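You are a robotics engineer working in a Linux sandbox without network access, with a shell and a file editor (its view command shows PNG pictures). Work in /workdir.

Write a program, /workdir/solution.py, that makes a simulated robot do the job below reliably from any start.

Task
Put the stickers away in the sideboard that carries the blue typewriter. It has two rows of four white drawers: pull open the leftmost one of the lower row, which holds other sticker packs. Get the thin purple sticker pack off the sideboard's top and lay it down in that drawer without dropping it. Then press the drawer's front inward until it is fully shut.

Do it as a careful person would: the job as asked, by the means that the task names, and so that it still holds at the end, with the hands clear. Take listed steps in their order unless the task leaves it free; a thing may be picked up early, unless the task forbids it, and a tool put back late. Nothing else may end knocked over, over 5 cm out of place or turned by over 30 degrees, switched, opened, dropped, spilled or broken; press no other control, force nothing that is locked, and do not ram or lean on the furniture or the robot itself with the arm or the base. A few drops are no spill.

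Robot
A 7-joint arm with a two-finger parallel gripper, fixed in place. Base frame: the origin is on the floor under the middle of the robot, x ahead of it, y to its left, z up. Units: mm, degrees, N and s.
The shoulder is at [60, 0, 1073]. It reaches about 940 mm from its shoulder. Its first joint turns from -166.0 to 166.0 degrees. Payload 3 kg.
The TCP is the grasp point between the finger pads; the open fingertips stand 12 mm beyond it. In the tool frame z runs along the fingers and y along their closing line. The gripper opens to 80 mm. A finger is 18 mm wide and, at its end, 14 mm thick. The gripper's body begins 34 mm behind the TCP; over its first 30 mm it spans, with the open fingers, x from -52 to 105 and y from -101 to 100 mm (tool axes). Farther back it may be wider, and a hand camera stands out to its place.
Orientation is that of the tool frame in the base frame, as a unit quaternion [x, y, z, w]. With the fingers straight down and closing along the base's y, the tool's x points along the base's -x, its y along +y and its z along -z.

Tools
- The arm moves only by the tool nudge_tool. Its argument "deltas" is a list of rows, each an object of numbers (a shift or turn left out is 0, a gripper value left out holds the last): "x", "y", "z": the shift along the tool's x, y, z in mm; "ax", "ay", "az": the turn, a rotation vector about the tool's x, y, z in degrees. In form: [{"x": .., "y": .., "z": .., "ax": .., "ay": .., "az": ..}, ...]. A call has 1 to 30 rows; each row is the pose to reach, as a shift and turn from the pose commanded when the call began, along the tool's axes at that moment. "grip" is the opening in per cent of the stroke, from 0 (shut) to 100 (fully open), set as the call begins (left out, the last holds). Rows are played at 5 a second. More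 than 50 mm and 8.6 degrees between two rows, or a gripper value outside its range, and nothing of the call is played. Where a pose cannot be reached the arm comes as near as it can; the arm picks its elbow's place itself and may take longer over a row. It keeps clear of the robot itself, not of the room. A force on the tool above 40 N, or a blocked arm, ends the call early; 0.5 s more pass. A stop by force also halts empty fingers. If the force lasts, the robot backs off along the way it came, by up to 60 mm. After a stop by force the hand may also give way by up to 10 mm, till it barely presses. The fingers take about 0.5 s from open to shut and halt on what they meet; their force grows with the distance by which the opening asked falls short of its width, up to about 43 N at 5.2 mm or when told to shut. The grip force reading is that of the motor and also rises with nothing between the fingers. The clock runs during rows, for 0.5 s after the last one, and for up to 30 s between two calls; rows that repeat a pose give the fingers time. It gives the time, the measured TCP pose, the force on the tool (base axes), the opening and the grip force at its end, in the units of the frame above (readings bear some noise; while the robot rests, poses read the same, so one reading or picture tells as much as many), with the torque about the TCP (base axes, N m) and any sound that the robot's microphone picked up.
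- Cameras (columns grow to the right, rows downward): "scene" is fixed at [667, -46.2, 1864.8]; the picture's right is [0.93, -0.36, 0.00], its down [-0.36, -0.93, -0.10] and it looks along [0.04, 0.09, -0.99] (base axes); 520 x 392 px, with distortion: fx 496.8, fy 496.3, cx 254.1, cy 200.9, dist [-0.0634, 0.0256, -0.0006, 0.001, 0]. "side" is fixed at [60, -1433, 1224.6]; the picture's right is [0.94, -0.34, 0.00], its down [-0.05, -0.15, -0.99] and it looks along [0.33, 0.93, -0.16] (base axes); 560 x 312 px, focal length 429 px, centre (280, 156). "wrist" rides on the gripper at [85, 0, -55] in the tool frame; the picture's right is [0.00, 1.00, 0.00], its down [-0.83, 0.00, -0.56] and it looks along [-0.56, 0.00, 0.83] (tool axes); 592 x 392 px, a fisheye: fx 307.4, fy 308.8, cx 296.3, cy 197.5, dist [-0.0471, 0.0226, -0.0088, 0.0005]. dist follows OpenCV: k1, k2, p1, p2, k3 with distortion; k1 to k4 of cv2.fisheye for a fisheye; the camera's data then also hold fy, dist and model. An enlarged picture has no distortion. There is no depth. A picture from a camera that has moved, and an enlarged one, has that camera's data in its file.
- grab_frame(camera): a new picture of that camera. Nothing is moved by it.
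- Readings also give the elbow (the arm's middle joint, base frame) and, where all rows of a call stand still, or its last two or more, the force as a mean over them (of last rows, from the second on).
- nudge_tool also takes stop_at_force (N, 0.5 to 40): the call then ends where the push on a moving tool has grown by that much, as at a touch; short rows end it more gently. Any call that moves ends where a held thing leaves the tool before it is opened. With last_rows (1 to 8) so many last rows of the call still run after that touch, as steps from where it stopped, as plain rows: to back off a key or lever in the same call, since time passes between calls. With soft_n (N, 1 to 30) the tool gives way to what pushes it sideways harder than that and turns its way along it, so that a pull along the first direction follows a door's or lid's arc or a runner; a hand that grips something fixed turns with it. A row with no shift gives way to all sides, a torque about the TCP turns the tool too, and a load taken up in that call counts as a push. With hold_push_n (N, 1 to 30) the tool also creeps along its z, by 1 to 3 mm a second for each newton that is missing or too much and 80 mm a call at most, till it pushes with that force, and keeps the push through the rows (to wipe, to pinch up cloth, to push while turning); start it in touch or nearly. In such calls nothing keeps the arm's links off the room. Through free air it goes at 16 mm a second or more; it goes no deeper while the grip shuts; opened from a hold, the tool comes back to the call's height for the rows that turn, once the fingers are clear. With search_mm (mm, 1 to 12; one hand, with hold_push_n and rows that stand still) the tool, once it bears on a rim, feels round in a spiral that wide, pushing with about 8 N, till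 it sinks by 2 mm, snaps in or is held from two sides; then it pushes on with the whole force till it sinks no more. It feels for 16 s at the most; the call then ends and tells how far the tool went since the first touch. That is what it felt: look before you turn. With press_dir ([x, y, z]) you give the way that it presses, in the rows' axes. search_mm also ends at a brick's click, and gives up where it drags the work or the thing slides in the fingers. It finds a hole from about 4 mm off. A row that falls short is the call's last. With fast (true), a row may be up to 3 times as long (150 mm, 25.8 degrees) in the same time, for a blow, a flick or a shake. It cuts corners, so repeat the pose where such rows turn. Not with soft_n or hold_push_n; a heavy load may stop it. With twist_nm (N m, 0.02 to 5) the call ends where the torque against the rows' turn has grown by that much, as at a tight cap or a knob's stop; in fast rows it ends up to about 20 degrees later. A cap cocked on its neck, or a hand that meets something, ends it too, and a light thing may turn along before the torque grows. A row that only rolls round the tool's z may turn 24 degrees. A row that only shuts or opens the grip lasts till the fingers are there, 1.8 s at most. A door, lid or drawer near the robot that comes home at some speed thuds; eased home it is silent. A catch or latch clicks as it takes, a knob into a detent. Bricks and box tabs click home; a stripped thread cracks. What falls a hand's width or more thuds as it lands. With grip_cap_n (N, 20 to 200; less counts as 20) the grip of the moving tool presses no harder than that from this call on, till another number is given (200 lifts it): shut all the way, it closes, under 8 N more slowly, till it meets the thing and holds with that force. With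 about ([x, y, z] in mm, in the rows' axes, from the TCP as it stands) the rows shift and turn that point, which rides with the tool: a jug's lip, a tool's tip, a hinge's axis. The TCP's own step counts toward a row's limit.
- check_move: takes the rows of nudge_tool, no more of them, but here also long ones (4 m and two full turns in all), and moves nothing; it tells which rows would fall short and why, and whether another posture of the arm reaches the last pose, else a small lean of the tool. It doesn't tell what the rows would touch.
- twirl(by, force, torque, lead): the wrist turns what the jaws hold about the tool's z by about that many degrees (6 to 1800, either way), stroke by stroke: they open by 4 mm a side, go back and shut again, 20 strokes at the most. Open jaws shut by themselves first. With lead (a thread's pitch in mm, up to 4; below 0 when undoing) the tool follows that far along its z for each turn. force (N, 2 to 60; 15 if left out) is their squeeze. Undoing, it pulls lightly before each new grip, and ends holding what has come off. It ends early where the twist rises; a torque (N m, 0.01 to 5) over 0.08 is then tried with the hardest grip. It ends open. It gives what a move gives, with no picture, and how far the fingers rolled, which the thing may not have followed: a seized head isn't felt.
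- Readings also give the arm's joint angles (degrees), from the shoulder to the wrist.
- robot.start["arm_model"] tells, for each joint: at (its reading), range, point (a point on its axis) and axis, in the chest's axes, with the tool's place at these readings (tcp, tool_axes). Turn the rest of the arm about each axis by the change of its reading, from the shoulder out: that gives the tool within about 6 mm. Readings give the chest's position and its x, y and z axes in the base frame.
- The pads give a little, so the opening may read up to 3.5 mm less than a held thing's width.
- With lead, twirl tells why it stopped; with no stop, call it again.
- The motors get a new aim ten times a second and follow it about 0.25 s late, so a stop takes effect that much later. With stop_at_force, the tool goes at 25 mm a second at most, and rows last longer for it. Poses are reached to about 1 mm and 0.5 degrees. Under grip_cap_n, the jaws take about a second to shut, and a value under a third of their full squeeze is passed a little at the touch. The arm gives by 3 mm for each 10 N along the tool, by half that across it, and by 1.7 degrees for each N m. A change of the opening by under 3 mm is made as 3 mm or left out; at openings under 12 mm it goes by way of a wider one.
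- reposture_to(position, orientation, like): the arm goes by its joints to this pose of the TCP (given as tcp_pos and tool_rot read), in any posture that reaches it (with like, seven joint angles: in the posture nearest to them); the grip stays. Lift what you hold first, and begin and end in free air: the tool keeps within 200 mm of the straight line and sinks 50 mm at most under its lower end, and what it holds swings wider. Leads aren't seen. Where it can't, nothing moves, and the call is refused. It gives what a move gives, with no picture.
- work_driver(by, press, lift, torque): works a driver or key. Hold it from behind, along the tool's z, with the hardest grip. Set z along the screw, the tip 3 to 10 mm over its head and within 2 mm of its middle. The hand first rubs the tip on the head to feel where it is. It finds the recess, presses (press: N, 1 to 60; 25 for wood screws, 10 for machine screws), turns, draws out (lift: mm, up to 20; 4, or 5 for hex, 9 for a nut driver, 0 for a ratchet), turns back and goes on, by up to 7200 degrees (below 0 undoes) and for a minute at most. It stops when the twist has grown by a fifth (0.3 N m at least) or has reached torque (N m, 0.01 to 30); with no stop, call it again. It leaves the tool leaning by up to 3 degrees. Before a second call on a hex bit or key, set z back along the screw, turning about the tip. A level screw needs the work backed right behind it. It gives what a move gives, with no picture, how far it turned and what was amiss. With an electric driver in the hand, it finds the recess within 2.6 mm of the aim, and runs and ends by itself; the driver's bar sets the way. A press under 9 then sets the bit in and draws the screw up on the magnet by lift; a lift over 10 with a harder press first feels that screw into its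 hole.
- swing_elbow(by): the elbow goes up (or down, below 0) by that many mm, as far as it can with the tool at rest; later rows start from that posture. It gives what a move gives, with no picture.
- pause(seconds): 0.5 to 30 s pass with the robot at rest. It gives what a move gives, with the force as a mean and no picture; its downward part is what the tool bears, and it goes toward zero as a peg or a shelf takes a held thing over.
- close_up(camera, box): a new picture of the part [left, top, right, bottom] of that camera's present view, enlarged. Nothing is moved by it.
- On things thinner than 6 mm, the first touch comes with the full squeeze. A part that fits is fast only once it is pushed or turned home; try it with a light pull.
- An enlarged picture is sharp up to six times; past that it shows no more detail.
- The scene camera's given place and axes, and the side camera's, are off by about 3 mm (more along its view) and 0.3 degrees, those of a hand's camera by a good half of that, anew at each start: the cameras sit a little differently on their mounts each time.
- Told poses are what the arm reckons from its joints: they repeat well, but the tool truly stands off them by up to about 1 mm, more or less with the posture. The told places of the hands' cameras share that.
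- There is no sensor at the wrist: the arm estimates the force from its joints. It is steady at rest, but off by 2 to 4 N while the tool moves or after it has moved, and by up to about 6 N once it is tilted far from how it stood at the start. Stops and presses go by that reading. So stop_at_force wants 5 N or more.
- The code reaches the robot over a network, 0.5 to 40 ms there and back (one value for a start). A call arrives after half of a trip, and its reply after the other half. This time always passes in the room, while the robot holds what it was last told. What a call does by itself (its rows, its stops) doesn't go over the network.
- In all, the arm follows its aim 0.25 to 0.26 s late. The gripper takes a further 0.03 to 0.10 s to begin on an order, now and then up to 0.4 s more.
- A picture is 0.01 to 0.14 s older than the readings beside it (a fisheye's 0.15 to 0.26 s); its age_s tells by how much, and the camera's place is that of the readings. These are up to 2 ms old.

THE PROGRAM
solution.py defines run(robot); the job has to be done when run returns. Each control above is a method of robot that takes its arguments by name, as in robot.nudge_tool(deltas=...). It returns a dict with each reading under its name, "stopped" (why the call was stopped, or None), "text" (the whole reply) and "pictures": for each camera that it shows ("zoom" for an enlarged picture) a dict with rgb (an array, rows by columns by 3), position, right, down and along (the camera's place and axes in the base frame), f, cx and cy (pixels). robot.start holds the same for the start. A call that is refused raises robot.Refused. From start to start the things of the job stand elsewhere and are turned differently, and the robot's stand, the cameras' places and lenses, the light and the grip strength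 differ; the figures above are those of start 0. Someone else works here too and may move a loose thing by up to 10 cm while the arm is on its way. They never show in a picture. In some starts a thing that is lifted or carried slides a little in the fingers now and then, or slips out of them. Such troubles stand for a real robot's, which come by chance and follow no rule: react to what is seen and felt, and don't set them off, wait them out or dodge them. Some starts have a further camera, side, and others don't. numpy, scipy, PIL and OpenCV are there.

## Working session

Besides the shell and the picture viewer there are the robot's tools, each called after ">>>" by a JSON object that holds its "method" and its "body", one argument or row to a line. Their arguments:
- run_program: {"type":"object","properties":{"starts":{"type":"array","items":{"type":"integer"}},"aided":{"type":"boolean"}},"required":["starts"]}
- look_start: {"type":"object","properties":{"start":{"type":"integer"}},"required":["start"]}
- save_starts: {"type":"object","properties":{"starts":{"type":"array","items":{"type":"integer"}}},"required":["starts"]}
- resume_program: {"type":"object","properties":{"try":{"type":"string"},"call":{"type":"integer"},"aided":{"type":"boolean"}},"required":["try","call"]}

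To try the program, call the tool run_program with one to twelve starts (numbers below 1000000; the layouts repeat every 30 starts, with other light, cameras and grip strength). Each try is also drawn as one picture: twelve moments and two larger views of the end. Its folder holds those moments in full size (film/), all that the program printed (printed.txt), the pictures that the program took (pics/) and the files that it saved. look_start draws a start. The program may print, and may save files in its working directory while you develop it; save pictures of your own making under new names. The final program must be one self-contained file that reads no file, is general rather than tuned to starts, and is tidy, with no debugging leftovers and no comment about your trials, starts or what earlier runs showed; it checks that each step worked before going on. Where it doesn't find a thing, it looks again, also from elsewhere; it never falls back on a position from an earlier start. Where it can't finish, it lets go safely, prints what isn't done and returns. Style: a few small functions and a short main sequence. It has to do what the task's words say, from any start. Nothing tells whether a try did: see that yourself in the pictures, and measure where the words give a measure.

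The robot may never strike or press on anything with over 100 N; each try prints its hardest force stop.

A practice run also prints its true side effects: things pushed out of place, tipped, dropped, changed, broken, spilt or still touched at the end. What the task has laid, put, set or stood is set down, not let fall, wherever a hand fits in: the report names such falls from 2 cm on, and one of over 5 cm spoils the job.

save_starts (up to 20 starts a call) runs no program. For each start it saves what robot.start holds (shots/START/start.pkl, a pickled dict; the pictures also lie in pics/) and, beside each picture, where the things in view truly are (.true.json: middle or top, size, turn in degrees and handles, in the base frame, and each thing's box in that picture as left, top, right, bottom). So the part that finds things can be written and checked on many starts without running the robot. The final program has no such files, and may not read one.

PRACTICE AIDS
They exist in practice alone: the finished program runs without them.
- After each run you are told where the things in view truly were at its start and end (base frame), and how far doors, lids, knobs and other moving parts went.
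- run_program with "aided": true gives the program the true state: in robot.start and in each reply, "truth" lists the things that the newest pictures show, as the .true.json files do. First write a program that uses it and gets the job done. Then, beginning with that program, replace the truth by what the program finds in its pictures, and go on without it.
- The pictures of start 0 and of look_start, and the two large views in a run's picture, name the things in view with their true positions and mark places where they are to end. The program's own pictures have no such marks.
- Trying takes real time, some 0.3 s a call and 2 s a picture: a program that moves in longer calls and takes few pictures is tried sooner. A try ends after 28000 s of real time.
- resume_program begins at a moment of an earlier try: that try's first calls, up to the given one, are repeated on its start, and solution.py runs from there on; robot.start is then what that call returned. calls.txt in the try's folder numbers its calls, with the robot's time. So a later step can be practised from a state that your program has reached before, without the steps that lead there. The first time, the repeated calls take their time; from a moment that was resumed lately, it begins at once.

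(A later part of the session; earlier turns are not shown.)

```bash
cd /workdir; cat dev/main.py
```

```text
"""Put the purple sticker pack away in the lower left drawer of the typewriter's sideboard.

The pack is too thin to pinch off the top, so it is slid part way over the front edge and taken by its faces.
Once the sideboard is found, all places are in its frame: the origin is on the floor under the handle of the shut
drawer, x points into the sideboard, y to the left and z up. A "place" is (x, y, turn about z).
"""
import cv2
import numpy as np
from scipy.spatial.transform import Rotation

# The furniture's build (mm). The first three columns belong to the unit that adjoins on the left.
EDGE_X, FRONT_X = 20, 34
TOP_Z, RAIL_Z, HANDLE_Z, UPPER_HANDLE_Z, DRAWER_FLOOR_Z = 950, 577, 682, 860, 584
COLUMNS_Y = (1106, 744, 382, 0, -362, -724, -1086)
PACK_Z = TOP_Z + 5

TRAVEL = 260  # of the drawer on its runners
PICK_X = EDGE_X + 11  # the pack's middle when it overhangs enough to be taken, and still lies safely
REACH = 850  # from the shoulder to fingertips that press on the top
WOOD, PURPLE = (3, 0, -3), (0, -4, 4)  # weights of log red, green and blue that bring these colours out


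class Unfinished(Exception):
    """A step of the job could not be done."""


def turn(axis, degrees):
    return Rotation.from_euler(axis, degrees, degrees=True).as_matrix()


# Stances: the tool's axes, and joint angles near which the arm has room (the first counts from the tool's bearing).
DOWN = np.diag([-1.0, 1.0, -1.0])
LEVEL = np.array([[0.0, 0.0, 1.0], [1.0, 0.0, 0.0], [0.0, 1.0, 0.0]])
SURVEY = turn("y", -15) @ DOWN, (0, 0, 0, 125, -14, 44, 48)
AT_DRAWER = turn("y", 15) @ LEVEL, (15, 18, 0, 144, -115, 67, -105)
ON_PACK = turn("z", -12) @ turn("y", -35) @ turn("z", 180) @ DOWN, (0, 20, 0, 100, 0, 28, -170)
AT_EDGE = LEVEL, (-40, 14, 35, 133, 146, 56, -79)
LAYING = turn("x", 22) @ DOWN, (-25, 24, 24, 108, 15, 38, 22)


# ---------------------------------------------------------------- seeing

def sample(picture, points, weights):
    """A weighted sum of the log colours that the picture shows at these points; NaN where they are out of view."""
    offset = points - picture["position"]
    x, y, z = (offset @ picture[axis] for axis in ("right", "down", "along"))
    radius = np.hypot(x, y) + 1e-9
    angle = np.minimum(np.arctan2(radius, z), 1.05)
    k = np.asarray(picture.get("dist", np.zeros(5)))
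    r, terms = (angle, k[:4]) if picture.get("model") == "fisheye" else (np.tan(angle), k[[0, 1, 4]])
    scale = r * np.polyval([*terms[::-1], 1], r * r) / radius
    u = np.where(angle < 1.05, picture["cx"] + picture["f"] * x * scale, -9)
    v = picture["cy"] + picture.get("fy", picture["f"]) * y * scale
    image = np.log(cv2.GaussianBlur(picture["rgb"].astype("f"), (0, 0), 0.8) + 12) @ np.float32(weights)
    return cv2.remap(image, u.astype("f"), v.astype("f"), cv2.INTER_LINEAR, borderValue=np.nan)


def patches(picture, corner, size, z, step, *tests):
    """Outlines (x, y), largest first, of the parts of a level area whose colour passes each (weights, least) test."""
    x, y = np.meshgrid(*(np.arange(low, low + span, step) for low, span in zip(corner, size)))
    points = np.dstack([x, y, np.full(x.shape, z)])
    mask = np.all([sample(picture, points, weights) > least for weights, least in tests], axis=0)
    mask = cv2.morphologyEx(mask.astype("u1"), cv2.MORPH_CLOSE, np.ones((5, 5)))
    outlines = cv2.findContours(mask, cv2.RETR_EXTERNAL, cv2.CHAIN_APPROX_NONE)[0]
    outlines = [np.float32(outline[:, 0] * step + corner) for outline in outlines]
    return sorted((o for o in outlines if cv2.contourArea(o) > 2500), key=cv2.contourArea, reverse=True)


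def around(place, xs, ys, turns):
    """All places that differ from this one by these shifts (along their own axes) and turns."""
    steps = np.stack(np.meshgrid(xs, ys, turns), axis=-1).reshape(-1, 3)
    shifts = np.einsum("nij,nj->ni", turn("z", place[2] + steps[:, 2:]), steps * (1, 1, 0))
    return place + shifts + steps * (0, 0, 1)


def apart(place, other):
    return np.linalg.norm((place - other)[:2])


def skew(pack):
    """By how many degrees the pack's long side is turned from the front edge."""
    return (pack[2] + 90) % 180 - 90


def best_place(picture, colour, marks, places):
    """The place where the marks (pairs of a point on the colour and one beside it) match best, and how well."""
    points = np.reshape(marks, (-1, 3)) @ turn("z", places[:, 2:]).transpose(0, 2, 1)
    seen = sample(picture, points + (places * (1, 1, 0))[:, None], colour)
    scores = np.nansum(np.tanh(seen[:, ::2] - seen[:, 1::2]), axis=1) / len(marks)
    return places[scores.argmax()], scores.max()


def refine(picture, colour, marks, place, degrees_per_mm):
    for step in (3, 2, 1, 0.5):
        span = np.arange(-3, 4) * step
        place, score = best_place(picture, colour, marks, around(place, span, span, span * degrees_per_mm))
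    return place, score


def rail_marks(gap):
    """The wooden top and the rail that bound the white fronts above and below."""
    return [mark for y in range(-700, 701, 35) for mark in (
        [(EDGE_X, y, TOP_Z - 20 + gap), (EDGE_X, y, TOP_Z - 20 - gap)],
        [(FRONT_X, y, RAIL_Z - 10), (FRONT_X, y, RAIL_Z + gap)])]


def handle_marks(y, z):
    bar = [[(0, y + d, z), (10 * s, y + d, z + 10 * s)] for d in range(-35, 36, 14) for s in (-1, 1)]
    legs = [[(x, y + d, z), (x, y + d + 14 * s, z)] for x in (14, 24) for d in (-51, 51) for s in (-1, 1)]
    return bar + legs


def front_marks():
    """The rails, and the posts and handles of every column."""
    marks = rail_marks(10)
    for y in COLUMNS_Y:
        marks += [[(FRONT_X, y + 181 * s, z), (FRONT_X, y + 161 * s, z)] for z in range(600, 920, 30) for s in (-1, 1)]
        marks += handle_marks(y, HANDLE_Z) + handle_marks(y, UPPER_HANDLE_Z)
    return marks


def pack_marks(z):
    """The pack's outline and the line between its purple field and its white header."""
    marks = []
    for gap in (1.2, 2.5):
        marks += [[(s * (40 - gap), y, z), (s * (40 + gap), y, z)] for y in range(-55, 56, 10) for s in (-1, 1)]
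        marks += [[(x, y - s * gap, z), (x, y + s * gap, z)]
                  for x in range(-35, 36, 10) for y, s in ((-60, -1), (40, 1), (60, 1))]
    return marks


def find_typewriter(picture, corner, size):
    """The outline of the largest teal thing over that part of the top, or None."""
    found = patches(picture, corner, size, TOP_Z, 4, ((-1, 0, 1), 0.25), ((-1, 1, 0), 0.15))
    return found[0] if found else None


def typewriter_foot(picture):
    """The point of the typewriter's outline nearest to the camera, which its height displaces least, or None."""
    outline = find_typewriter(picture, (0, -1400), (1700, 2800))
    if outline is not None:
        return (*outline[np.linalg.norm(outline - picture["position"][:2], axis=1).argmin()], 0)


def find_sideboard(picture, typewriter):
    """The place of the sideboard on which that point lies, or None."""
    place = np.array(typewriter, float)
    place, _ = best_place(picture, WOOD, rail_marks(25), around(place, range(-560, -20, 8), [0], range(-80, 81, 2)))
    place, _ = best_place(picture, WOOD, rail_marks(10), around(place, range(-20, 21, 4), [0], np.linspace(-3, 3, 13)))
    place, _ = best_place(picture, WOOD, front_marks(), around(place, (-6, 0, 6), range(-260, 1280, 4), [0]))
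    place, score = refine(picture, WOOD, front_marks(), place, 0.1)
    return place if score > 0.2 else None


def drawer_out(picture):
    """How far the drawer stands out, going by its handle."""
    place, score = best_place(picture, WOOD, handle_marks(0, HANDLE_Z), around(np.zeros(3), range(-275, 9), [0], [0]))
    if score < 0.3:
        raise Unfinished("the drawer's handle is not to be seen")
    return -place[0]


def find_pack(picture, corner=(-40, -1280), size=(500, 1480), z=PACK_Z):
    """The place of the purple pack where it lies flat in that area (by default on the top), or None."""
    best, best_score = None, 0.3
    for outline in patches(picture, corner, size, z, 2, ((0, -1, 1), 0.1), ((1, -1, 0), 0))[:4]:
        middle, _, angle = cv2.minAreaRect(outline)
        for start in around(np.r_[middle, angle], [0], [10], (0, 90, 180, 270)):
            place, score = refine(picture, PURPLE, pack_marks(z), start, 0.7)
            if score > best_score:
                best, best_score = place, score
    return best


# ---------------------------------------------------------------- moving

class Hand:
    """The gripper and the cameras, moved and read in a frame that can be set on the sideboard."""

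    def __init__(self, robot):
        self.robot, self.reading = robot, robot.start
        self.origin, self.axes = np.zeros(3), np.eye(3)

    def set_frame(self, place):
        self.origin = self.origin + self.axes @ (place * (1, 1, 0))
        self.axes = self.axes @ turn("z", place[2])

    def local(self, point):
        return (np.asarray(point) - self.origin) @ self.axes

    @property
    def position(self):
        return self.local(self.reading["tcp_pos"])

    @property
    def rotation(self):
        return self.axes.T @ Rotation.from_quat(self.reading["tool_rot"]).as_matrix()

    @property
    def shoulder(self):
        return self.local(self.robot.start["arm_model"]["point"][1] + np.asarray(self.reading["chest position"]))

    def holds(self, thinnest, thickest):
        return thinnest < self.reading["width"] < thickest and self.reading["finger_force"] > 5

    def look(self, camera="wrist"):
        picture = dict(self.robot.grab_frame(camera=camera)["pictures"][camera])
        picture.update({axis: np.asarray(picture[axis]) @ self.axes for axis in ("right", "down", "along")})
        picture["position"] = self.local(picture["position"])
        return picture

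    def stay(self, **options):
        """Stand still while the fingers move or a push builds up."""
        self.reading = self.robot.nudge_tool(deltas=[{}] * 3, **options)

    def shift(self, by, rotation=None, step=40, **options):
        """Move straight on from the commanded pose, about step mm a row. Tells whether nothing stopped it."""
        twist = np.eye(3) if rotation is None else self.rotation.T @ rotation
        whole = np.r_[by @ self.rotation, Rotation.from_matrix(twist).as_rotvec(degrees=True)]
        count = min(28, 1 + int(max(np.linalg.norm(whole[:3]) / step, np.linalg.norm(whole[3:]) / (step / 5))))
        rows = [whole * min(1, row / count) for row in range(1, count + 3)]
        deltas = [dict(zip(("x", "y", "z", "ax", "ay", "az"), row.tolist())) for row in rows]
        self.reading = self.robot.nudge_tool(deltas=deltas, **options)
        return not self.reading["stopped"]

    def reach(self, target, rotation=None, **options):
        """Move through free air. Tells whether the tool got there."""
        for tolerance in (2, 5):
            if not self.shift(target - self.position, rotation, **options):
                return False
            if np.linalg.norm(target - self.position) < tolerance:
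                return True
        return False

    def move(self, target, rotation=None, **options):
        if not self.reach(target, rotation, **options):
            raise Unfinished(f"the hand did not get to its place ({self.reading['stopped'] or 'out of reach'})")

    def jump(self, target, stance):
        """Go by the joints into another stance."""
        rotation, posture = stance
        position = self.origin + self.axes @ target
        bearing = np.degrees(np.arctan2(position[1], position[0] - 60))
        self.reading = self.robot.reposture_to(
            position=position.tolist(), orientation=Rotation.from_matrix(self.axes @ rotation).as_quat().tolist(),
            like=[float(bearing + posture[0]), *posture[1:]])
        if self.reading["stopped"]:
            raise Unfinished(f"the arm was stopped on its way ({self.reading['stopped']})")
        self.stay()

    def press_on(self, x, sense):
        """Creep along x to an end stop near that place, harder where it sticks short. Tells whether it got there."""
        for force in (12, 24, 36):
            self.shift((x + 14 * sense - self.position[0], 0, 0), step=1.3, stop_at_force=force)
            if (x - self.position[0]) * sense < 4:
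                return True
        return False

    def touch_down(self, lowest):
        """Sink until something bears the tool; a touch counts when it is felt twice at one height."""
        last = np.inf
        while not self.shift((0, 0, lowest - self.position[2]), step=3, stop_at_force=5):
            if last - self.position[2] < 1.5:
                return True
            last = self.position[2]
        return False


# ---------------------------------------------------------------- the steps of the job

def locate_sideboard(hand):
    """Set the hand's frame on the sideboard that carries the typewriter."""
    for bearing in (None, 0, 35, -35, 70):
        if bearing is not None:
            hand.jump(turn("z", bearing) @ (420, 0, 1250), (turn("z", bearing) @ SURVEY[0], SURVEY[1]))
        view = hand.look()
        typewriter = typewriter_foot(hand.look("scene")) or typewriter_foot(view)
        place = find_sideboard(view, typewriter) if typewriter else None
        if place is not None:
            break
    else:
        raise Unfinished("the typewriter's sideboard was not found")
    hand.set_frame(place)
    for viewpoint in ((-230, -30, 1050), (-290, -80, 1120)):
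        hand.jump(viewpoint, SURVEY)
        place = find_sideboard(hand.look(), hand.local(typewriter))
        if place is not None:
            return hand.set_frame(place)
    raise Unfinished("the drawers could not be made out")


def open_drawer(hand):
    """Pinch the handle and draw the drawer out to the end of its runners."""
    viewpoint, out = (-310, 0, 850), 0
    hand.jump(viewpoint, AT_DRAWER)
    for _ in range(3):
        hand.move((-out - 70, 0, HANDLE_Z + 6), grip=50)
        hand.move((2 - out, 0, HANDLE_Z), step=15)
        hand.stay(grip=0)
        if hand.holds(7, 16):
            hand.shift((min(0, out + 10 - TRAVEL), 0, 0), step=12, soft_n=5)
        opened = hand.holds(7, 16) and hand.press_on(2 - TRAVEL, -1) and hand.holds(7, 16)
        hand.stay(grip=50)
        hand.move((viewpoint[0], 0, HANDLE_Z + 10), step=20)
        hand.move(viewpoint)
        out = drawer_out(hand.look())
        if opened and out > TRAVEL - 15:
            return hand.move((-200, 0, 1080), grip=100)
    raise Unfinished("the drawer did not open")


def locate_pack(hand, guess):
    """Look down on the top, first over the guess and then all along it. Gives the pack's place and the picture."""
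    sweep = [(x, y) for x in (60, 150) for y in (-280, -500, -720)]
    for x, y in ([] if guess is None else [guess[:2]]) + sweep:
        hand.reach((min(x - 55, 70), min(y, -280), 1115), ON_PACK[0], grip=100)
        picture = hand.look()
        pack = find_pack(picture)
        if pack is not None:
            return pack, picture
    raise Unfinished("the pack is not to be seen on the top")


def press_point(hand, pack, picture):
    """Where to press: behind the pack's middle, unless the typewriter is in the way or the arm is too short."""
    point = pack[:2] + (22, 0)
    typewriter = find_typewriter(picture, (EDGE_X, pack[1]), (pack[0] + 40, 400))
    if typewriter is not None:
        point[1] = min(point[1], typewriter[:, 1].min() - 122)
    arm = point - hand.shoulder[:2]
    point -= arm * max(0, 1 - REACH / np.linalg.norm(arm))
    axes = turn("z", pack[2])[:2, :2]
    return pack[:2] + axes @ np.clip((point - pack[:2]) @ axes, (-28, -48), (28, 48))


def drag_pack(hand, pack, point, goal_y, sure):
    """Press on the pack and slide it toward the edge, squaring it up. Gives the place where it should then lie.

    Unless its place is sure, it is left alone where the picture at the touch does not show it under the fingers.
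    """
    twist = np.clip(-skew(pack), -25, 25)
    offset = point - pack[:2]
    straight = abs(twist) < 12 and offset[0] > 15 and abs(offset[1]) < 15
    goal = np.array([PICK_X if straight else EDGE_X + 65, goal_y, pack[2] + twist])
    rotation = turn("z", -max(twist, 0)) @ ON_PACK[0]
    hand.move((*point, PACK_Z + 55), rotation, grip=50 if abs(offset[1]) < 20 else 0)
    hand.move((*point, PACK_Z + 24), step=15)
    touched = hand.touch_down(TOP_Z + 8)
    seen, score = refine(hand.look(), PURPLE, pack_marks(PACK_Z), pack, 0.7)
    if touched and (sure or score > 0.2 and apart(seen, pack) < 9):
        push = {"hold_push_n": 7, "press_dir": (-hand.rotation[2]).tolist()}
        hand.stay(**push)
        end = goal * (1, 1, 0) + turn("z", twist) @ (hand.position - (pack if sure else seen) * (1, 1, 0))
        hand.shift(end - hand.position, turn("z", twist) @ rotation, step=8, **push)
    else:
        goal = pack
    hand.shift((0, 0, 40), step=15)
    return goal


def slide_pack_to_edge(hand):
    """Bring the pack to overhang the edge, at a spot where the level hand can take it. Gives its place."""
    goal_y = hand.shoulder[1] - 220
    guess, before = find_pack(hand.look("scene")), None
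    hand.jump((0, goal_y + 100, 1130), ON_PACK)
    for _ in range(10):
        pack, picture = locate_pack(hand, guess)
        if pack[0] < PICK_X + 5 and abs(pack[1] - goal_y) < 40 and abs(skew(pack)) < 7:
            return pack
        sure = before is not None and apart(pack, before) < 4
        guess, before = drag_pack(hand, pack, press_point(hand, pack, picture), goal_y, sure), pack
    raise Unfinished("the pack could not be slid to the edge")


def pick_pack(hand, pack):
    """Take the overhanging pack by its faces. Tells whether it is held."""
    y, z = pack[1], TOP_Z + 3
    hand.jump((-70, y, 1020), AT_EDGE)
    seen = find_pack(hand.look())
    if seen is None or apart(seen, pack) < 25:  # glare may hide the pack from this low view
        hand.move((-45, y, z), grip=40)
        hand.move((pack[0] - 28, y, z), step=8)
        hand.stay(grip=0)
        hand.shift((0, 0, 20), step=8)
        hand.move((-110, y, 1010), step=25)
    return hand.holds(1, 8)


def set_down(hand, lowest):
    """Stand the leaning pack on its edge, then ease the lower finger away from under it until it lies flat."""
    hand.touch_down(lowest)
    hand.stay(grip=25)
    hand.shift((0, -6, 0), step=3, grip=50)
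    for by in ((0, -18, -8), (0, -12, -20), (0, -12, 0)):
        hand.shift(by, step=4, stop_at_force=8)
    hand.shift((0, 28, 42), step=15)


def put_back(hand):
    """Lay the held pack on the top again."""
    hand.move((-130, hand.position[1], 1120))
    hand.jump((120, hand.shoulder[1] - 100, 1120), LAYING)
    hand.move(hand.position - (0, 0, 65), step=15)
    set_down(hand, TOP_Z + 35)


def lay_pack(hand):
    """Carry the pack into the open drawer and lay it down. Tells whether it lies there."""
    hand.jump((-130, 45, 960), LAYING)
    way = [(-108, 45, 880), (-108, 45, 760), (-78, 45, 712)]  # slants between the upper handle and the drawer's front
    if hand.holds(1, 8) and all(hand.reach(point, step=10, stop_at_force=12) for point in way) and hand.holds(1, 8):
        set_down(hand, DRAWER_FLOOR_Z + 45)
    for x, _, z in way[::-1]:
        if z > hand.position[2]:
            hand.move((x, 30, z), step=20)
    hand.move((-130, 0, 900))
    if hand.holds(1, 8):
        put_back(hand)
        return False
    hand.stay(grip=100)
    return find_pack(hand.look(), (-230, -160), (330, 320), DRAWER_FLOOR_Z + 9) is not None


def shut_drawer(hand):
    """Press the front home with shut fingers, above the handle, and draw straight back."""
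    z, home = HANDLE_Z + 36, FRONT_X - 14.5
    hand.move((-200, 0, 950))
    hand.jump((-300, 0, 870), AT_DRAWER)
    hand.move((-300, 0, z), grip=0)
    hand.move((-260, 0, z), step=20)
    hand.shift((home - 12 - hand.position[0], 0, 0), step=10)
    shut = hand.press_on(home, 1)
    hand.shift((-120, 0, 0), step=25)
    if not shut:
        raise Unfinished("the drawer did not shut")


def stow_pack(hand):
    for _ in range(4):
        if pick_pack(hand, slide_pack_to_edge(hand)) and lay_pack(hand):
            return
        hand.move((-150, hand.position[1], 1100))
    raise Unfinished("the pack did not get into the drawer")


def let_go(hand):
    """After a failure: set a held pack down or free the handle, and draw back."""
    try:
        if hand.holds(1, 8):
            put_back(hand)
        elif hand.holds(7, 80):
            hand.stay(grip=50)
        hand.shift(-50 * hand.rotation[:, 2], step=10, stop_at_force=10)
    except (Unfinished, hand.robot.Refused) as trouble:
        print("The hand could not be brought clear:", trouble)


def run(robot):
    hand = Hand(robot)
    steps = [locate_sideboard, open_drawer, stow_pack, shut_drawer]
    try:
        while steps:
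            steps[0](hand)
            steps.pop(0)
    except (Unfinished, robot.Refused) as trouble:
        let_go(hand)
        print(f"Stopped because {trouble}. Not done:", ", ".join(step.__name__.replace("_", " ") for step in steps))
```

```bash
cd /workdir; ls runs/012_start14 runs/012_start14/pics; cat runs/012_start14/printed.txt; tail -60 runs/012_start14/log.txt; cat dev/log.py
```

```text
runs/012_start14:
calls.txt
film
film.png
log.txt
pics
printed.txt
solution.py

runs/012_start14/pics:
000_scene.json
000_scene.png
000_side.json
000_side.png
000_wrist.json
000_wrist.png
001_wrist.json
001_wrist.png
002_scene.json
002_scene.png
005_wrist.json
005_wrist.png
020_wrist.json
020_wrist.png
023_scene.json
023_scene.png
028_wrist.json
028_wrist.png
034_wrist.json
034_wrist.png
037_wrist.json
037_wrist.png
043_wrist.json
043_wrist.png
050_wrist.json
050_wrist.png
054_wrist.json
054_wrist.png
086_wrist.json
086_wrist.png
088_scene.json
088_scene.png
093_wrist.json
093_wrist.png
095_wrist.json
095_wrist.png
097_wrist.json
097_wrist.png
100_wrist.json
100_wrist.png
102_wrist.json
102_wrist.png
104_wrist.json
104_wrist.png
Stopped because the pack is not to be seen on the top. Not done: stow pack, shut drawer
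     refine [ 152.3 -327.9  355. ] 0.34
36 stow_pack/slide_pack_to_edge/drag_pack/stay t 55.7 [ 176.2 -327.3  969.8] F [0.7 2.3 6.8] w 39.4 0.2 [13, 34, -16, 99, -10, 15, -151] 
37 stow_pack/slide_pack_to_edge/drag_pack t 62.2 [  55.9 -541.   969.8] F [0.8 2.  6.5] w 39.8 0.5 [-35, 22, 16, 120, -3, 4, -187] 
38 stow_pack/slide_pack_to_edge/drag_pack t 63.8 [  55.7 -541.1 1007.3] F [0.4 1.5 1.9] w 39.8 0.0 [-37, 18, 18, 120, -2, 8, -187] 
39 stow_pack/slide_pack_to_edge/locate_pack t 65.5 [ -23.4 -543.8 1115.4] F [0.9 1.5 1.4] w 79.6 0.1 [-47, -4, 26, 129, 19, 21, -204] 
40 stow_pack/slide_pack_to_edge/locate_pack/look wrist
   = find_pack [  34.  -541.     0.3]
41 stow_pack/pick_pack/jump t 69.4 [ -70.2 -541.1 1020.4] F [-0.6  4.2  2.9] w 79.6 0.0 [-65, 3, 34, 145, 144, 62, -73] 
42 stow_pack/pick_pack/jump/stay t 70.5 [ -70.1 -540.8 1019.9] F [-0.8  3.8  2.7] w 79.6 0.1 [-65, 3, 34, 146, 144, 62, -73] 
43 stow_pack/pick_pack/look wrist
   = find_pack None
44 stow_pack/pick_pack t 71.9 [ -45.2 -541.2  952.2] F [-0.3  4.5  3.9] w 32.0 0.1 [-62, 18, 31, 140, 144, 65, -84] 
45 stow_pack/pick_pack t 74.2 [   5.8 -540.9  953.8] F [-2.4  2.8  3.1] w 32.0 0.1 [-58, 24, 31, 131, 147, 60, -86] 
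46 stow_pack/pick_pack/stay t 75.6 [   5.8 -540.9  953.7] F [-2.1  2.9  2.9] w 5.1 44.8 [-58, 24, 31, 131, 147, 60, -85] 
47 stow_pack/pick_pack t 77.1 [   6.3 -540.7  973.8] F [-1.   2.6  3.6] w 5.1 44.1 [-58, 21, 32, 131, 147, 58, -83] 
48 stow_pack/pick_pack t 79.0 [-109.9 -541.2 1010.4] F [-2.2  3.4  3.8] w 5.1 44.3 [-63, -1, 29, 152, 142, 67, -72] 
49 stow_pack/lay_pack/jump t 82.7 [-129.5   45.1  960.1] F [-0.   0.2  2.2] w 5.1 44.0 [25, 11, 12, 125, 29, 34, 13] 
50 stow_pack/lay_pack/jump/stay t 83.8 [-129.4   44.9  960.1] F [0.1 0.3 2.2] w 5.1 43.7 [25, 11, 12, 125, 29, 34, 13] 
51 stow_pack/lay_pack/<genexpr> t 88.0 [-108.6   44.1  879.6] F [-0.5  1.2  1.9] w 5.1 43.9 [26, 23, 10, 122, 34, 27, 6] 
52 stow_pack/lay_pack/<genexpr> t 93.8 [-107.6   45.6  760.6] F [-0.7  0.9  3.5] w 5.1 43.9 [23, 40, 14, 117, 39, 15, -3] 
53 stow_pack/lay_pack/<genexpr> t 97.0 [-78.1  44.2 711.8] F [-0.5  1.   1.7] w 5.1 43.4 [22, 49, 13, 108, 37, 15, -4] 
54 stow_pack/lay_pack/set_down/touch_down t 101.8 [-76.4  44.2 656. ] F [-0.1  0.3  3.5] w 5.1 44.8 [21, 58, 15, 103, 37, 12, -7] stopped in row 21: the force on the tool changed by as much 
55 stow_pack/lay_pack/set_down/touch_down t 102.8 [-76.8  44.6 655.7] F [0.1 1.  2.2] w 5.1 44.4 [21, 58, 15, 103, 37, 12, -7] stopped in row 2: the force on the tool changed by as much a
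56 stow_pack/lay_pack/set_down/stay t 104.1 [-77.6  44.3 655.5] F [0.3 1.4 1.9] w 20.1 0.0 [21, 58, 15, 103, 37, 11, -7] 
57 stow_pack/lay_pack/set_down t 105.7 [-77.6  38.3 655.6] F [0.2 1.2 2. ] w 40.1 0.0 [21, 57, 14, 104, 36, 12, -7] 
58 stow_pack/lay_pack/set_down t 107.6 [-77.9  20.6 647.3] F [0.1 0.1 1.6] w 40.1 0.1 [19, 58, 16, 105, 37, 10, -9] 
59 stow_pack/lay_pack/set_down t 109.7 [-77.6   8.3 627.4] F [-0.2 -0.2  2.6] w 40.1 0.0 [17, 61, 16, 104, 36, 9, -11] 
60 stow_pack/lay_pack/set_down t 111.4 [-77.8  -4.  627.9] F [-0.1  0.4  3.3] w 40.1 0.1 [15, 60, 17, 105, 36, 9, -13] 
61 stow_pack/lay_pack/set_down t 113.2 [-77.1  23.9 669.8] F [-0.3 -0.8  1.4] w 40.1 0.1 [19, 54, 15, 107, 36, 12, -8] 
62 stow_pack/lay_pack t 114.7 [-78.3  30.1 712.1] F [0.3 0.9 2.8] w 40.1 0.0 [20, 48, 14, 110, 36, 14, -5] 
63 stow_pack/lay_pack t 116.2 [-108.    29.8  760. ] F [-0.1 -0.6  2.5] w 40.1 0.0 [21, 39, 16, 119, 37, 14, -4] 
64 stow_pack/lay_pack t 118.6 [-108.1   29.2  879.2] F [1.  0.2 1.3] w 40.1 0.0 [23, 22, 12, 124, 32, 26, 6] 
65 stow_pack/lay_pack t 119.9 [-129.5   -0.2  900.3] F [-1.1  1.5  1.3] w 40.1 0.0 [21, 15, 12, 130, 34, 27, 3] 
66 stow_pack/lay_pack/stay t 121.2 [-129.5   -0.1  900.3] F [-1.   1.5  1.3] w 79.9 0.1 [21, 15, 12, 130, 34, 27, 3] 
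67 stow_pack/lay_pack/look wrist
   = find_pack None
68 stow_pack t 123.4 [-149.9   -1.1 1100.3] F [-0.4 -0.1  1.2] w 79.9 0.1 [20, -7, 11, 126, 25, 52, 17] 
69 stow_pack/slide_pack_to_edge/look scene
   = find_pack None
70 stow_pack/slide_pack_to_edge/jump t 128.6 [  -0.  -444.1 1130.1] F [0.1 2.  1.7] w 79.9 0.1 [8, -6, -20, 130, -6, 21, -175] 
71 stow_pack/slide_pack_to_edge/jump/stay t 129.8 [   0.1 -443.7 1130.3] F [-0.1  1.9  1.5] w 79.9 0.1 [8, -6, -20, 130, -6, 21, -175] 
72 stow_pack/slide_pack_to_edge/locate_pack t 131.7 [   5.  -279.4 1114.6] F [0.4 1.1 0.1] w 79.9 0.1 [16, -5, -12, 130, -26, 24, -143] 
73 stow_pack/slide_pack_to_edge/locate_pack/look wrist
   = find_pack None
74 stow_pack/slide_pack_to_edge/locate_pack t 133.9 [   5.  -500.4 1114.8] F [-0.7  2.5  1.8] w 79.9 0.1 [13, -2, -29, 128, 6, 19, -189] 
75 stow_pack/slide_pack_to_edge/locate_pack/look wrist
   = find_pack None
76 stow_pack/slide_pack_to_edge/locate_pack t 137.4 [   6.1 -719.7 1115.3] F [-1.2  1.1  2.1] w 79.9 0.0 [-69, 18, 37, 105, 6, 29, -209] 
77 stow_pack/slide_pack_to_edge/locate_pack/look wrist
   = find_pack None
78 stow_pack/slide_pack_to_edge/locate_pack t 141.5 [  69.7 -280.6 1114.5] F [-0.9  3.4  2.3] w 79.9 0.1 [-36, 7, 41, 117, -31, 27, -141] 
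79 stow_pack/slide_pack_to_edge/locate_pack/look wrist
   = find_pack None
80 stow_pack/slide_pack_to_edge/locate_pack t 143.7 [  69.1 -500.4 1115.1] F [0.6 0.3 1.2] w 79.9 0.1 [-56, 11, 42, 114, -12, 22, -175] 
81 stow_pack/slide_pack_to_edge/locate_pack/look wrist
   = find_pack None
82 stow_pack/slide_pack_to_edge/locate_pack t 146.6 [  70.  -718.8 1115.7] F [-0.6  1.4  1.7] w 79.9 0.0 [-65, 29, 39, 91, -10, 32, -196] 
83 stow_pack/slide_pack_to_edge/locate_pack/look wrist
   = find_pack None
84 let_go t 150.4 [  40.9 -713.8 1156.7] F [1.  1.9 1.7] w 79.9 0.1 [-70, 22, 43, 95, -5, 35, -199] 


# ==== dev logging
import sys as _s
np.set_printoptions(precision=1,suppress=True,linewidth=200)
_log=open('log.txt','w')
def _p(*a): print(*a,file=_log,flush=True)
_H=[None]
def _truth(rep):
    h=_H[0]
    for t in rep.get('truth',[]) or []:
        if t['name']=='sticker pack' and 'centre' in t and abs(t['centre'][2]-587)>1.5: _p('      TRUE pack',h.local(t['centre']),round(t['yaw']-np.degrees(np.arctan2(h.axes[1,0],h.axes[0,0])),1),t.get('tilt'))
        if t['name'].endswith('first lower drawer') and 'axis' in t and t.get('handles'):
            X=-np.array(t['axis'])@h.axes;_p('      TRUE handle',h.local(t['handles'][0]),round(np.degrees(np.arctan2(X[1],X[0])),2))
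class _R:
    def __init__(s,r): s.r=r;s.start=r.start;s.Refused=r.Refused;s.n=0
    def __getattr__(s,k):
        def f(**kw):
            s.n+=1;rep=getattr(s.r,k)(**kw);h=_H[0]
            fr=_s._getframe(1);names=[]
            while fr and fr.f_code.co_name!='run': names.append(fr.f_code.co_name);fr=fr.f_back
            names=[n for n in names if n not in('move','g','reach','shift','<listcomp>')][::-1]
            if k=='grab_frame': _p(s.n,'/'.join(names),kw['camera']);_truth(rep);return rep
            ex=[l[:90] for l in rep['text'].split('\n') if l.split(':')[0] not in('clock','tcp_pos','tool_rot','wrist_force','wrist_torque','width','finger_force','joint angles','elbow','chest position','chest axes') and not l.startswith(('joints allow','stopped in','mean force','stops so far'))]
            _p(s.n,'/'.join(names),'t',rep['clock'],h.local(rep['tcp_pos']),'F',np.array(rep['wrist_force'])@h.axes,'w',rep['width'],rep['finger_force'],np.round(rep['joint angles']).astype(int).tolist(),(rep['stopped'] or '')[:60],*ex)
            return rep
        return f
_i=Hand.__init__
def _init(s,r): _H[0]=s;_i(s,r)
Hand.__init__=_init
def _wrap(n,show):
    f=globals()[n]
    def g(*a,**k):
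        r=f(*a,**k);show(n,r);return r
    globals()[n]=g
for _n in('find_sideboard','drawer_out','find_pack','press_point'): _wrap(_n,lambda n,r:_p('   =',n,r))
_wrap('refine',lambda n,r:_p('     refine',r[0],round(float(r[1]),2)) if r[1]>.17 and _s._getframe(2).f_code.co_name!='find_pack' else None)
_run=run
def run(robot): _run(_R(robot))
```

View /workdir/runs/012_start14/pics/086_wrist.png

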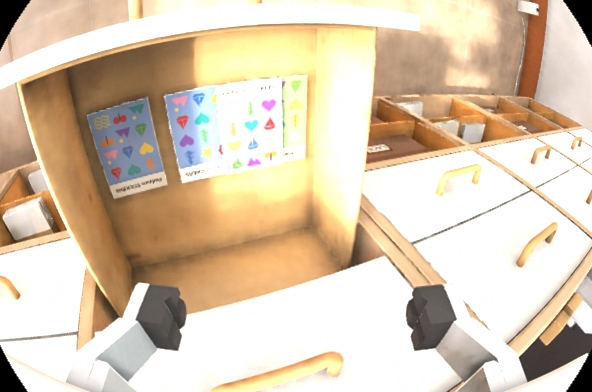

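```bash
cd /workdir; cat dev/util.py dev/t3.py dev/mont.py; ls dev; for d in runs/01[12]_*; do echo $d $(grep -A3 'lay_pack/look' $d/log.txt | grep find_pack); done
```

```text
import pickle,json,glob
import numpy as np, cv2
def load(i):
    s=pickle.load(open(f'/workdir/shots/{i}/start.pkl','rb'))
    th={}
    for f in glob.glob(f'/workdir/shots/{i}/pics/*.true.json'):
        for t in json.load(open(f))['things']: th[t['name']]=t
    return s,th['typewriter sideboard first lower drawer'],th['sticker pack']
def loadpic(path):
    p=json.load(open(path.replace('.png','.json')))
    for k in('position','right','down','along','dist'):
        if k in p: p[k]=np.array(p[k],float)
    p['rgb']=cv2.imread(path)[:,:,::-1].copy()
    return p
def project(pic,P):
    d=np.asarray(P,float)-pic['position']
    x,y,z=d@pic['right'],d@pic['down'],d@pic['along']
    k=pic.get('dist')
    if pic.get('model')=='fisheye':
        r=np.hypot(x,y)+1e-9; t=np.arctan2(r,z)
        s=t*(1+k[0]*t**2+k[1]*t**4+k[2]*t**6+k[3]*t**8)/r
        u,v=x*s,y*s; ok=t<1.05
    else:
        ok=z>1; z=np.maximum(z,1); u,v=x/z,y/z; ok&=u*u+v*v<1.5
        if k is not None:
            r2=u*u+v*v; s=1+k[0]*r2+k[1]*r2**2+k[4]*r2**3
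            u,v=u*s+2*k[2]*u*v+k[3]*(r2+2*u*u),v*s+k[2]*(r2+2*v*v)+2*k[3]*u*v
    return np.where(ok[...,None],np.stack([pic['cx']+pic['f']*u,pic['cy']+pic.get('fy',pic['f'])*v],-1),-99)
def rect(pic,o,a,b,ar,br,st=1):
    A,B=np.meshgrid(np.arange(*ar,st*np.sign(ar[1]-ar[0])),np.arange(*br,st*np.sign(br[1]-br[0])))
    P=np.array(o)+A[...,None]*np.array(a)+B[...,None]*np.array(b)
    uv=project(pic,P).astype(np.float32)
    return cv2.remap(pic['rgb'],uv[...,0],uv[...,1],cv2.INTER_CUBIC)
def grid(im,ar,br,st,g=50):
    im=im.copy()
    for a in range(-3000,3000,g):
        c=int(round((a-ar[0])/st*np.sign(ar[1]-ar[0])))
        if 0<=c<im.shape[1]:
            im[::4,c]=(255,0,0); cv2.putText(im,str(a),(c+1,10),0,.33,(0,0,255))
        c=int(round((a-br[0])/st*np.sign(br[1]-br[0])))
        if 0<=c<im.shape[0]:
            im[c,::4]=(255,0,0); cv2.putText(im,str(a),(1,c-1),0,.33,(0,0,255))
    return im
def save(p,im): cv2.imwrite(p,np.ascontiguousarray(im[:,:,::-1]))
def frame(d):
    X=-np.array(d['axis']);X/=np.linalg.norm(X);Y=np.cross([0,0,1],X);o=np.array(d['handles'][0]);o[2]=0
    return o,X,Y
from util import *
import see
def inframe(pic,d):
    o,X,Y=frame(d);F=np.c_[X,Y,[0,0,1]];p=dict(pic);p['position']=(np.array(pic['position'])-o)@F
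    for k in('right','down','along'):p[k]=np.array(pic[k])@F
    return p
def tiles(pic,c):
    v=see.plan_view(pic,(c[0]-90,c[1]-100),(180,200),955,1);r,g,b=np.nan_to_num(v)
    rgb=np.clip(np.exp(np.dstack([r,g,b]))-12,0,255)
    f=lambda a:np.repeat(np.clip(128+a*300,0,255)[...,None],3,2)
    return np.vstack([rgb,f(b-g),f(b-r),f(np.minimum(b-g,r-g))]).astype('u1')
if __name__=='__main__':
    out=[]
    for i,cam in((0,'scene'),(2,'scene'),(13,'scene'),(19,'scene'),(14,'wrist'),(7,'wrist'),(28,'wrist')):
        s,d,p=load(i);o,X,Y=frame(d);c=np.array(p['centre'])-o
        out.append(tiles(inframe(s['pictures'][cam],d),(c@X,c@Y)))
    s,d,p=load(1);o,X,Y=frame(d);c=np.array(p['centre'])-o
    for n,cc in(('021',(c@X,c@Y)),('033',(80,-550)),('042',(32,-550))):
        out.append(tiles(inframe(loadpic(f'/workdir/runs/005_start1/pics/{n}_wrist.png'),d),cc))
    save('/tmp/a.png',np.hstack(out))
import sys,glob
from PIL import Image,ImageDraw
cols=int(sys.argv[1]);w=int(sys.argv[2]);fs=sys.argv[3:];h=w*2//3
W=Image.new('RGB',(w*cols,h*((len(fs)+cols-1)//cols)))
for k,f in enumerate(fs):
    im=Image.open(f).convert('RGB');s=min(w/im.width,h/im.height);im=im.resize((int(im.width*s),int(im.height*s)),Image.LANCZOS)
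    ImageDraw.Draw(im).text((2,2),'/'.join(f.split('/')[-3::2]),fill=(255,255,0))
    W.paste(im,(k%cols*w,k//cols*h))
W.save('/tmp/m.png')
aid1.py
aid2.py
base.py
kin.py
log.py
main.py
mont.py
plan.py
see.py
t1.py
t2.py
t3.py
t4.py
t5.py
t6.py
t7.py
trans.py
util.py
runs/011_start0 = find_pack [-78.4 65. 88.2]
runs/011_start10 = find_pack [-75.2 65.5 91.3]
runs/011_start14
runs/011_start2 = find_pack [-75. 64.5 90. ]
runs/011_start24 = find_pack [-77. 64. 88.9]
runs/011_start27
runs/011_start4 = find_pack [-54.1 54.3 65.5]
runs/011_start8 = find_pack [-77.5 61.5 88.6]
runs/012_start11 = find_pack [-76.3 63. 88.2]
runs/012_start12 = find_pack [-78. 64. 89.3]
runs/012_start13 = find_pack [-78.4 61.5 87.9]
runs/012_start14 = find_pack None
runs/012_start27 = find_pack [-79. 63.5 88.1]
runs/012_start3 = find_pack [-82.2 67.1 88.4]
runs/012_start5 = find_pack [-70.3 59. 85.3]
runs/012_start6 = find_pack [-72.2 58. 84.6]
runs/012_start7 = find_pack [-78.1 64.1 89.8]
runs/012_start9 = find_pack [-71.3 62.5 88.6]
```

```bash
cd /workdir/dev; python mont.py 3 520 ../runs/012_start14/pics/088_scene.png ../runs/012_start14/pics/054_wrist.png ../runs/012_start14/pics/050_wrist.png ../runs/012_start14/pics/043_wrist.png ../runs/012_start14/pics/028_wrist.png ../runs/012_start14/pics/020_wrist.png
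```

```text
(no output)
```

View /tmp/m.png

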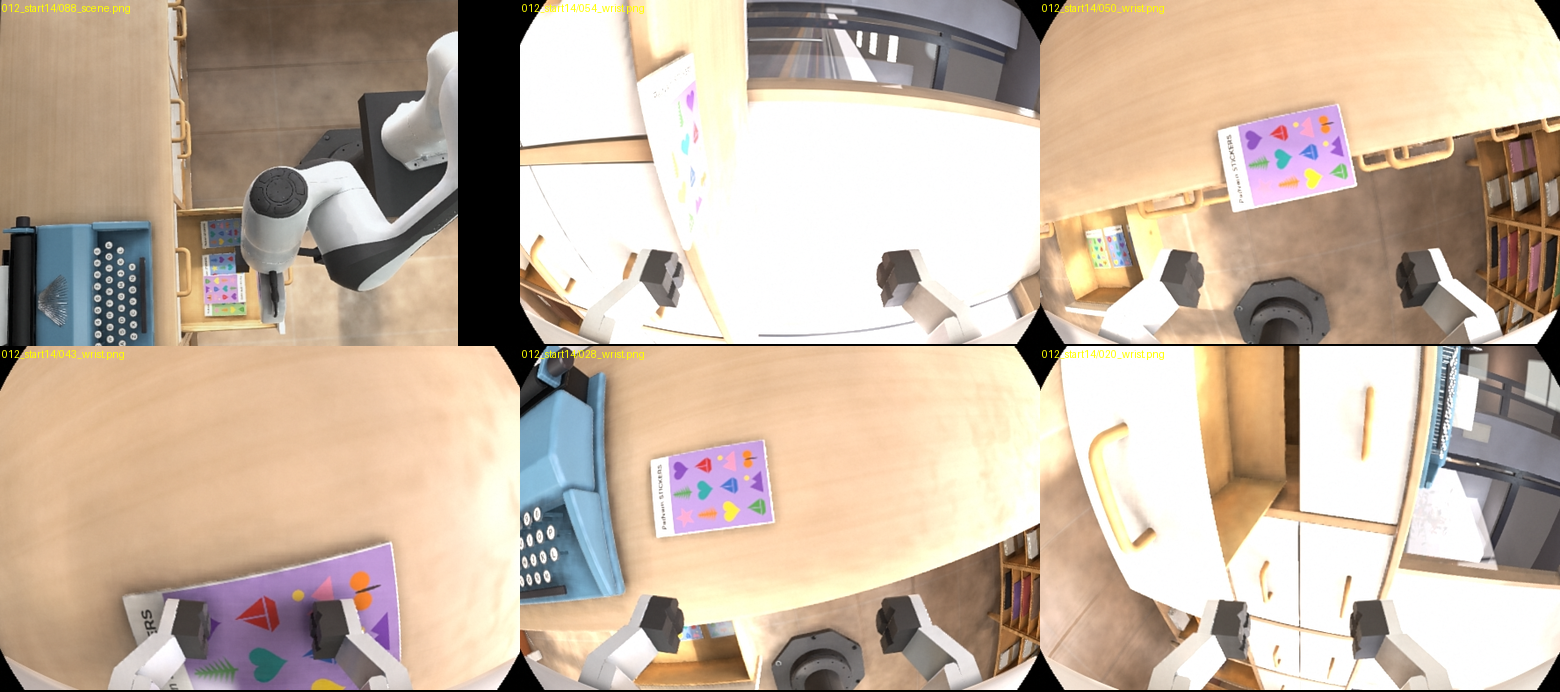

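```bash
cd /workdir; grep -h "open_drawer/stay" runs/01[12]_*/log.txt | awk '{for(i=1;i<=NF;i++) if($i=="w") print $(i+1), $(i+2)}' | awk '$1<30' | sort -n | tr '\n' ';'; echo; grep -h "pick_pack/stay\|lay_pack/<genexpr>" runs/01[12]_*/log.txt | awk '{for(i=1;i<=NF;i++) if($i=="w") print $(i+1)}' | sort -n | uniq -c; cat runs/011_start4/log.txt | grep -n "pick_pack\|lay_pack" | cut -c1-170
```

```text
11.6 31.6;11.6 33.4;11.6 41.3;11.6 41.8;11.6 43.4;11.6 43.9;11.7 35.0;11.7 43.2;11.8 29.3;11.8 34.6;11.8 35.0;11.8 36.6;11.8 42.8;11.9 20.3;11.9 26.9;11.9 29.3;11.9 31.1;11.9 41.6;11.9 41.6;11.9 41.6;
      1 4.3
      4 4.8
     11 4.9
     12 5.0
     14 5.1
      4 5.2
56:43 pick_pack/jump t 73.2 [ -70.2 -637.3 1020.1] F [ 4. -2. -2.] w 80.0 0.0 [-14, 14, 33, 132, 146, 55, -77] 
57:44 pick_pack/jump/stay t 74.3 [ -70.2 -637.1 1020.1] F [ 4. -2. -2.] w 80.0 0.1 [-14, 14, 33, 132, 146, 55, -77] 
58:45 pick_pack/look wrist
60:46 pick_pack t 75.8 [ -44.5 -637.1  952.7] F [ 3.7 -1.7 -2.3] w 31.6 0.1 [-11, 27, 30, 126, 147, 57, -86] 
61:47 pick_pack t 78.1 [   4.1 -636.5  953.1] F [ 3.8 -1.7 -1.7] w 31.6 0.0 [-7, 32, 30, 117, 148, 52, -86] 
62:48 pick_pack/stay t 79.5 [   4.1 -636.4  953.2] F [ 3.7 -2.  -1.2] w 4.9 19.8 [-7, 32, 30, 117, 148, 52, -86] 
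63:49 pick_pack t 81.0 [   4.4 -636.7  973.8] F [ 4.  -1.5 -1.9] w 4.9 19.7 [-7, 30, 31, 117, 148, 51, -85] 
64:50 pick_pack t 83.0 [-110.5 -637.2 1009.1] F [ 3.6 -1.2 -2.4] w 4.9 20.0 [-15, 9, 31, 140, 145, 60, -76] 
65:51 lay_pack/jump t 86.8 [-130.    45.   959.8] F [ 1.3  0.  -1.2] w 4.9 20.5 [64, 30, 21, 101, 12, 38, 28] 
66:52 lay_pack/jump/stay t 88.0 [-130.    45.   959.8] F [ 1.3  0.1 -1.2] w 4.9 20.1 [64, 30, 21, 101, 12, 38, 28] 
67:53 lay_pack t 91.3 [-110.3   43.8  789.7] F [ 0.9 -1.1 -1.1] w 4.9 20.2 [66, 50, 19, 95, 9, 25, 24] 
68:54 lay_pack t 92.6 [-110.    45.1  760.4] F [ 1.1 -0.1 -1.5] w 4.9 19.7 [66, 54, 19, 93, 9, 23, 24] 
69:55 lay_pack t 94.4 [-78.3  45.3 712.2] F [ 1.9 -0.6 -1.6] w 4.9 20.2 [67, 64, 18, 81, 8, 26, 22] 
70:56 lay_pack t 95.9 [-76.2  44.4 675. ] F [ 1.6  0.3 -1.2] w 4.9 20.4 [67, 70, 18, 76, 7, 25, 21] 
71:57 lay_pack/set_down/touch_down t 97.2 [-75.4  44.4 671. ] F [ 1.6 -0.1 -1.7] w 4.9 19.9 [68, 70, 18, 75, 7, 25, 21] stopped in row 4: the force on the tool changed by
72:58 lay_pack/set_down/touch_down t 98.3 [-75.4  44.7 670.9] F [ 1.2  0.4 -1.2] w 4.9 20.0 [68, 70, 18, 75, 7, 25, 21] stopped in row 3: the force on the tool changed by
73:59 lay_pack/set_down/stay t 99.6 [-75.4  44.7 670.9] F [ 1.3  0.3 -1.7] w 20.0 0.0 [68, 70, 18, 75, 7, 25, 21] 
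74:60 lay_pack/set_down t 101.0 [-75.7  38.9 670.7] F [ 1.5 -1.3 -1.4] w 40.0 0.2 [67, 70, 18, 76, 7, 25, 20] 
75:61 lay_pack/set_down t 102.9 [-75.9  20.8 662.6] F [ 1.3  0.  -1.4] w 40.0 0.1 [65, 70, 18, 79, 7, 23, 19] 
76:62 lay_pack/set_down t 105.0 [-76.2   8.8 642.3] F [ 1.8  0.  -1.2] w 40.0 0.0 [64, 72, 18, 78, 7, 22, 17] 
77:63 lay_pack/set_down t 106.5 [-76.2  -3.3 643. ] F [ 0.9  0.2 -1.3] w 40.0 0.1 [62, 71, 19, 80, 7, 21, 16] 
78:64 lay_pack/set_down t 108.3 [-76.2  24.7 685.1] F [ 0.1 -0.4 -2. ] w 40.0 0.1 [65, 66, 18, 81, 8, 24, 20] 
79:65 lay_pack t 109.6 [-77.2  30.6 711.7] F [ 1.3  0.1 -2. ] w 40.0 0.0 [65, 63, 18, 83, 8, 25, 21] 
80:66 lay_pack t 111.2 [-110.7   29.5  759.8] F [ 0.9 -0.1 -1.7] w 40.0 0.0 [64, 53, 20, 95, 9, 22, 22] 
81:67 lay_pack t 112.5 [-109.8   30.5  790.2] F [ 1.1 -0.7 -1.5] w 40.0 0.3 [64, 49, 20, 97, 9, 24, 23] 
82:68 lay_pack/stay t 113.8 [-109.8   30.5  790.2] F [ 1.1 -0.6 -1.5] w 80.0 0.0 [64, 49, 20, 97, 9, 24, 23] 
83:69 lay_pack/look wrist
85:70 lay_pack t 115.9 [-199.7    0.1  949.8] F [ 1.5  0.4 -1.9] w 80.0 0.0 [56, 19, 29, 121, 17, 30, 24] 
```

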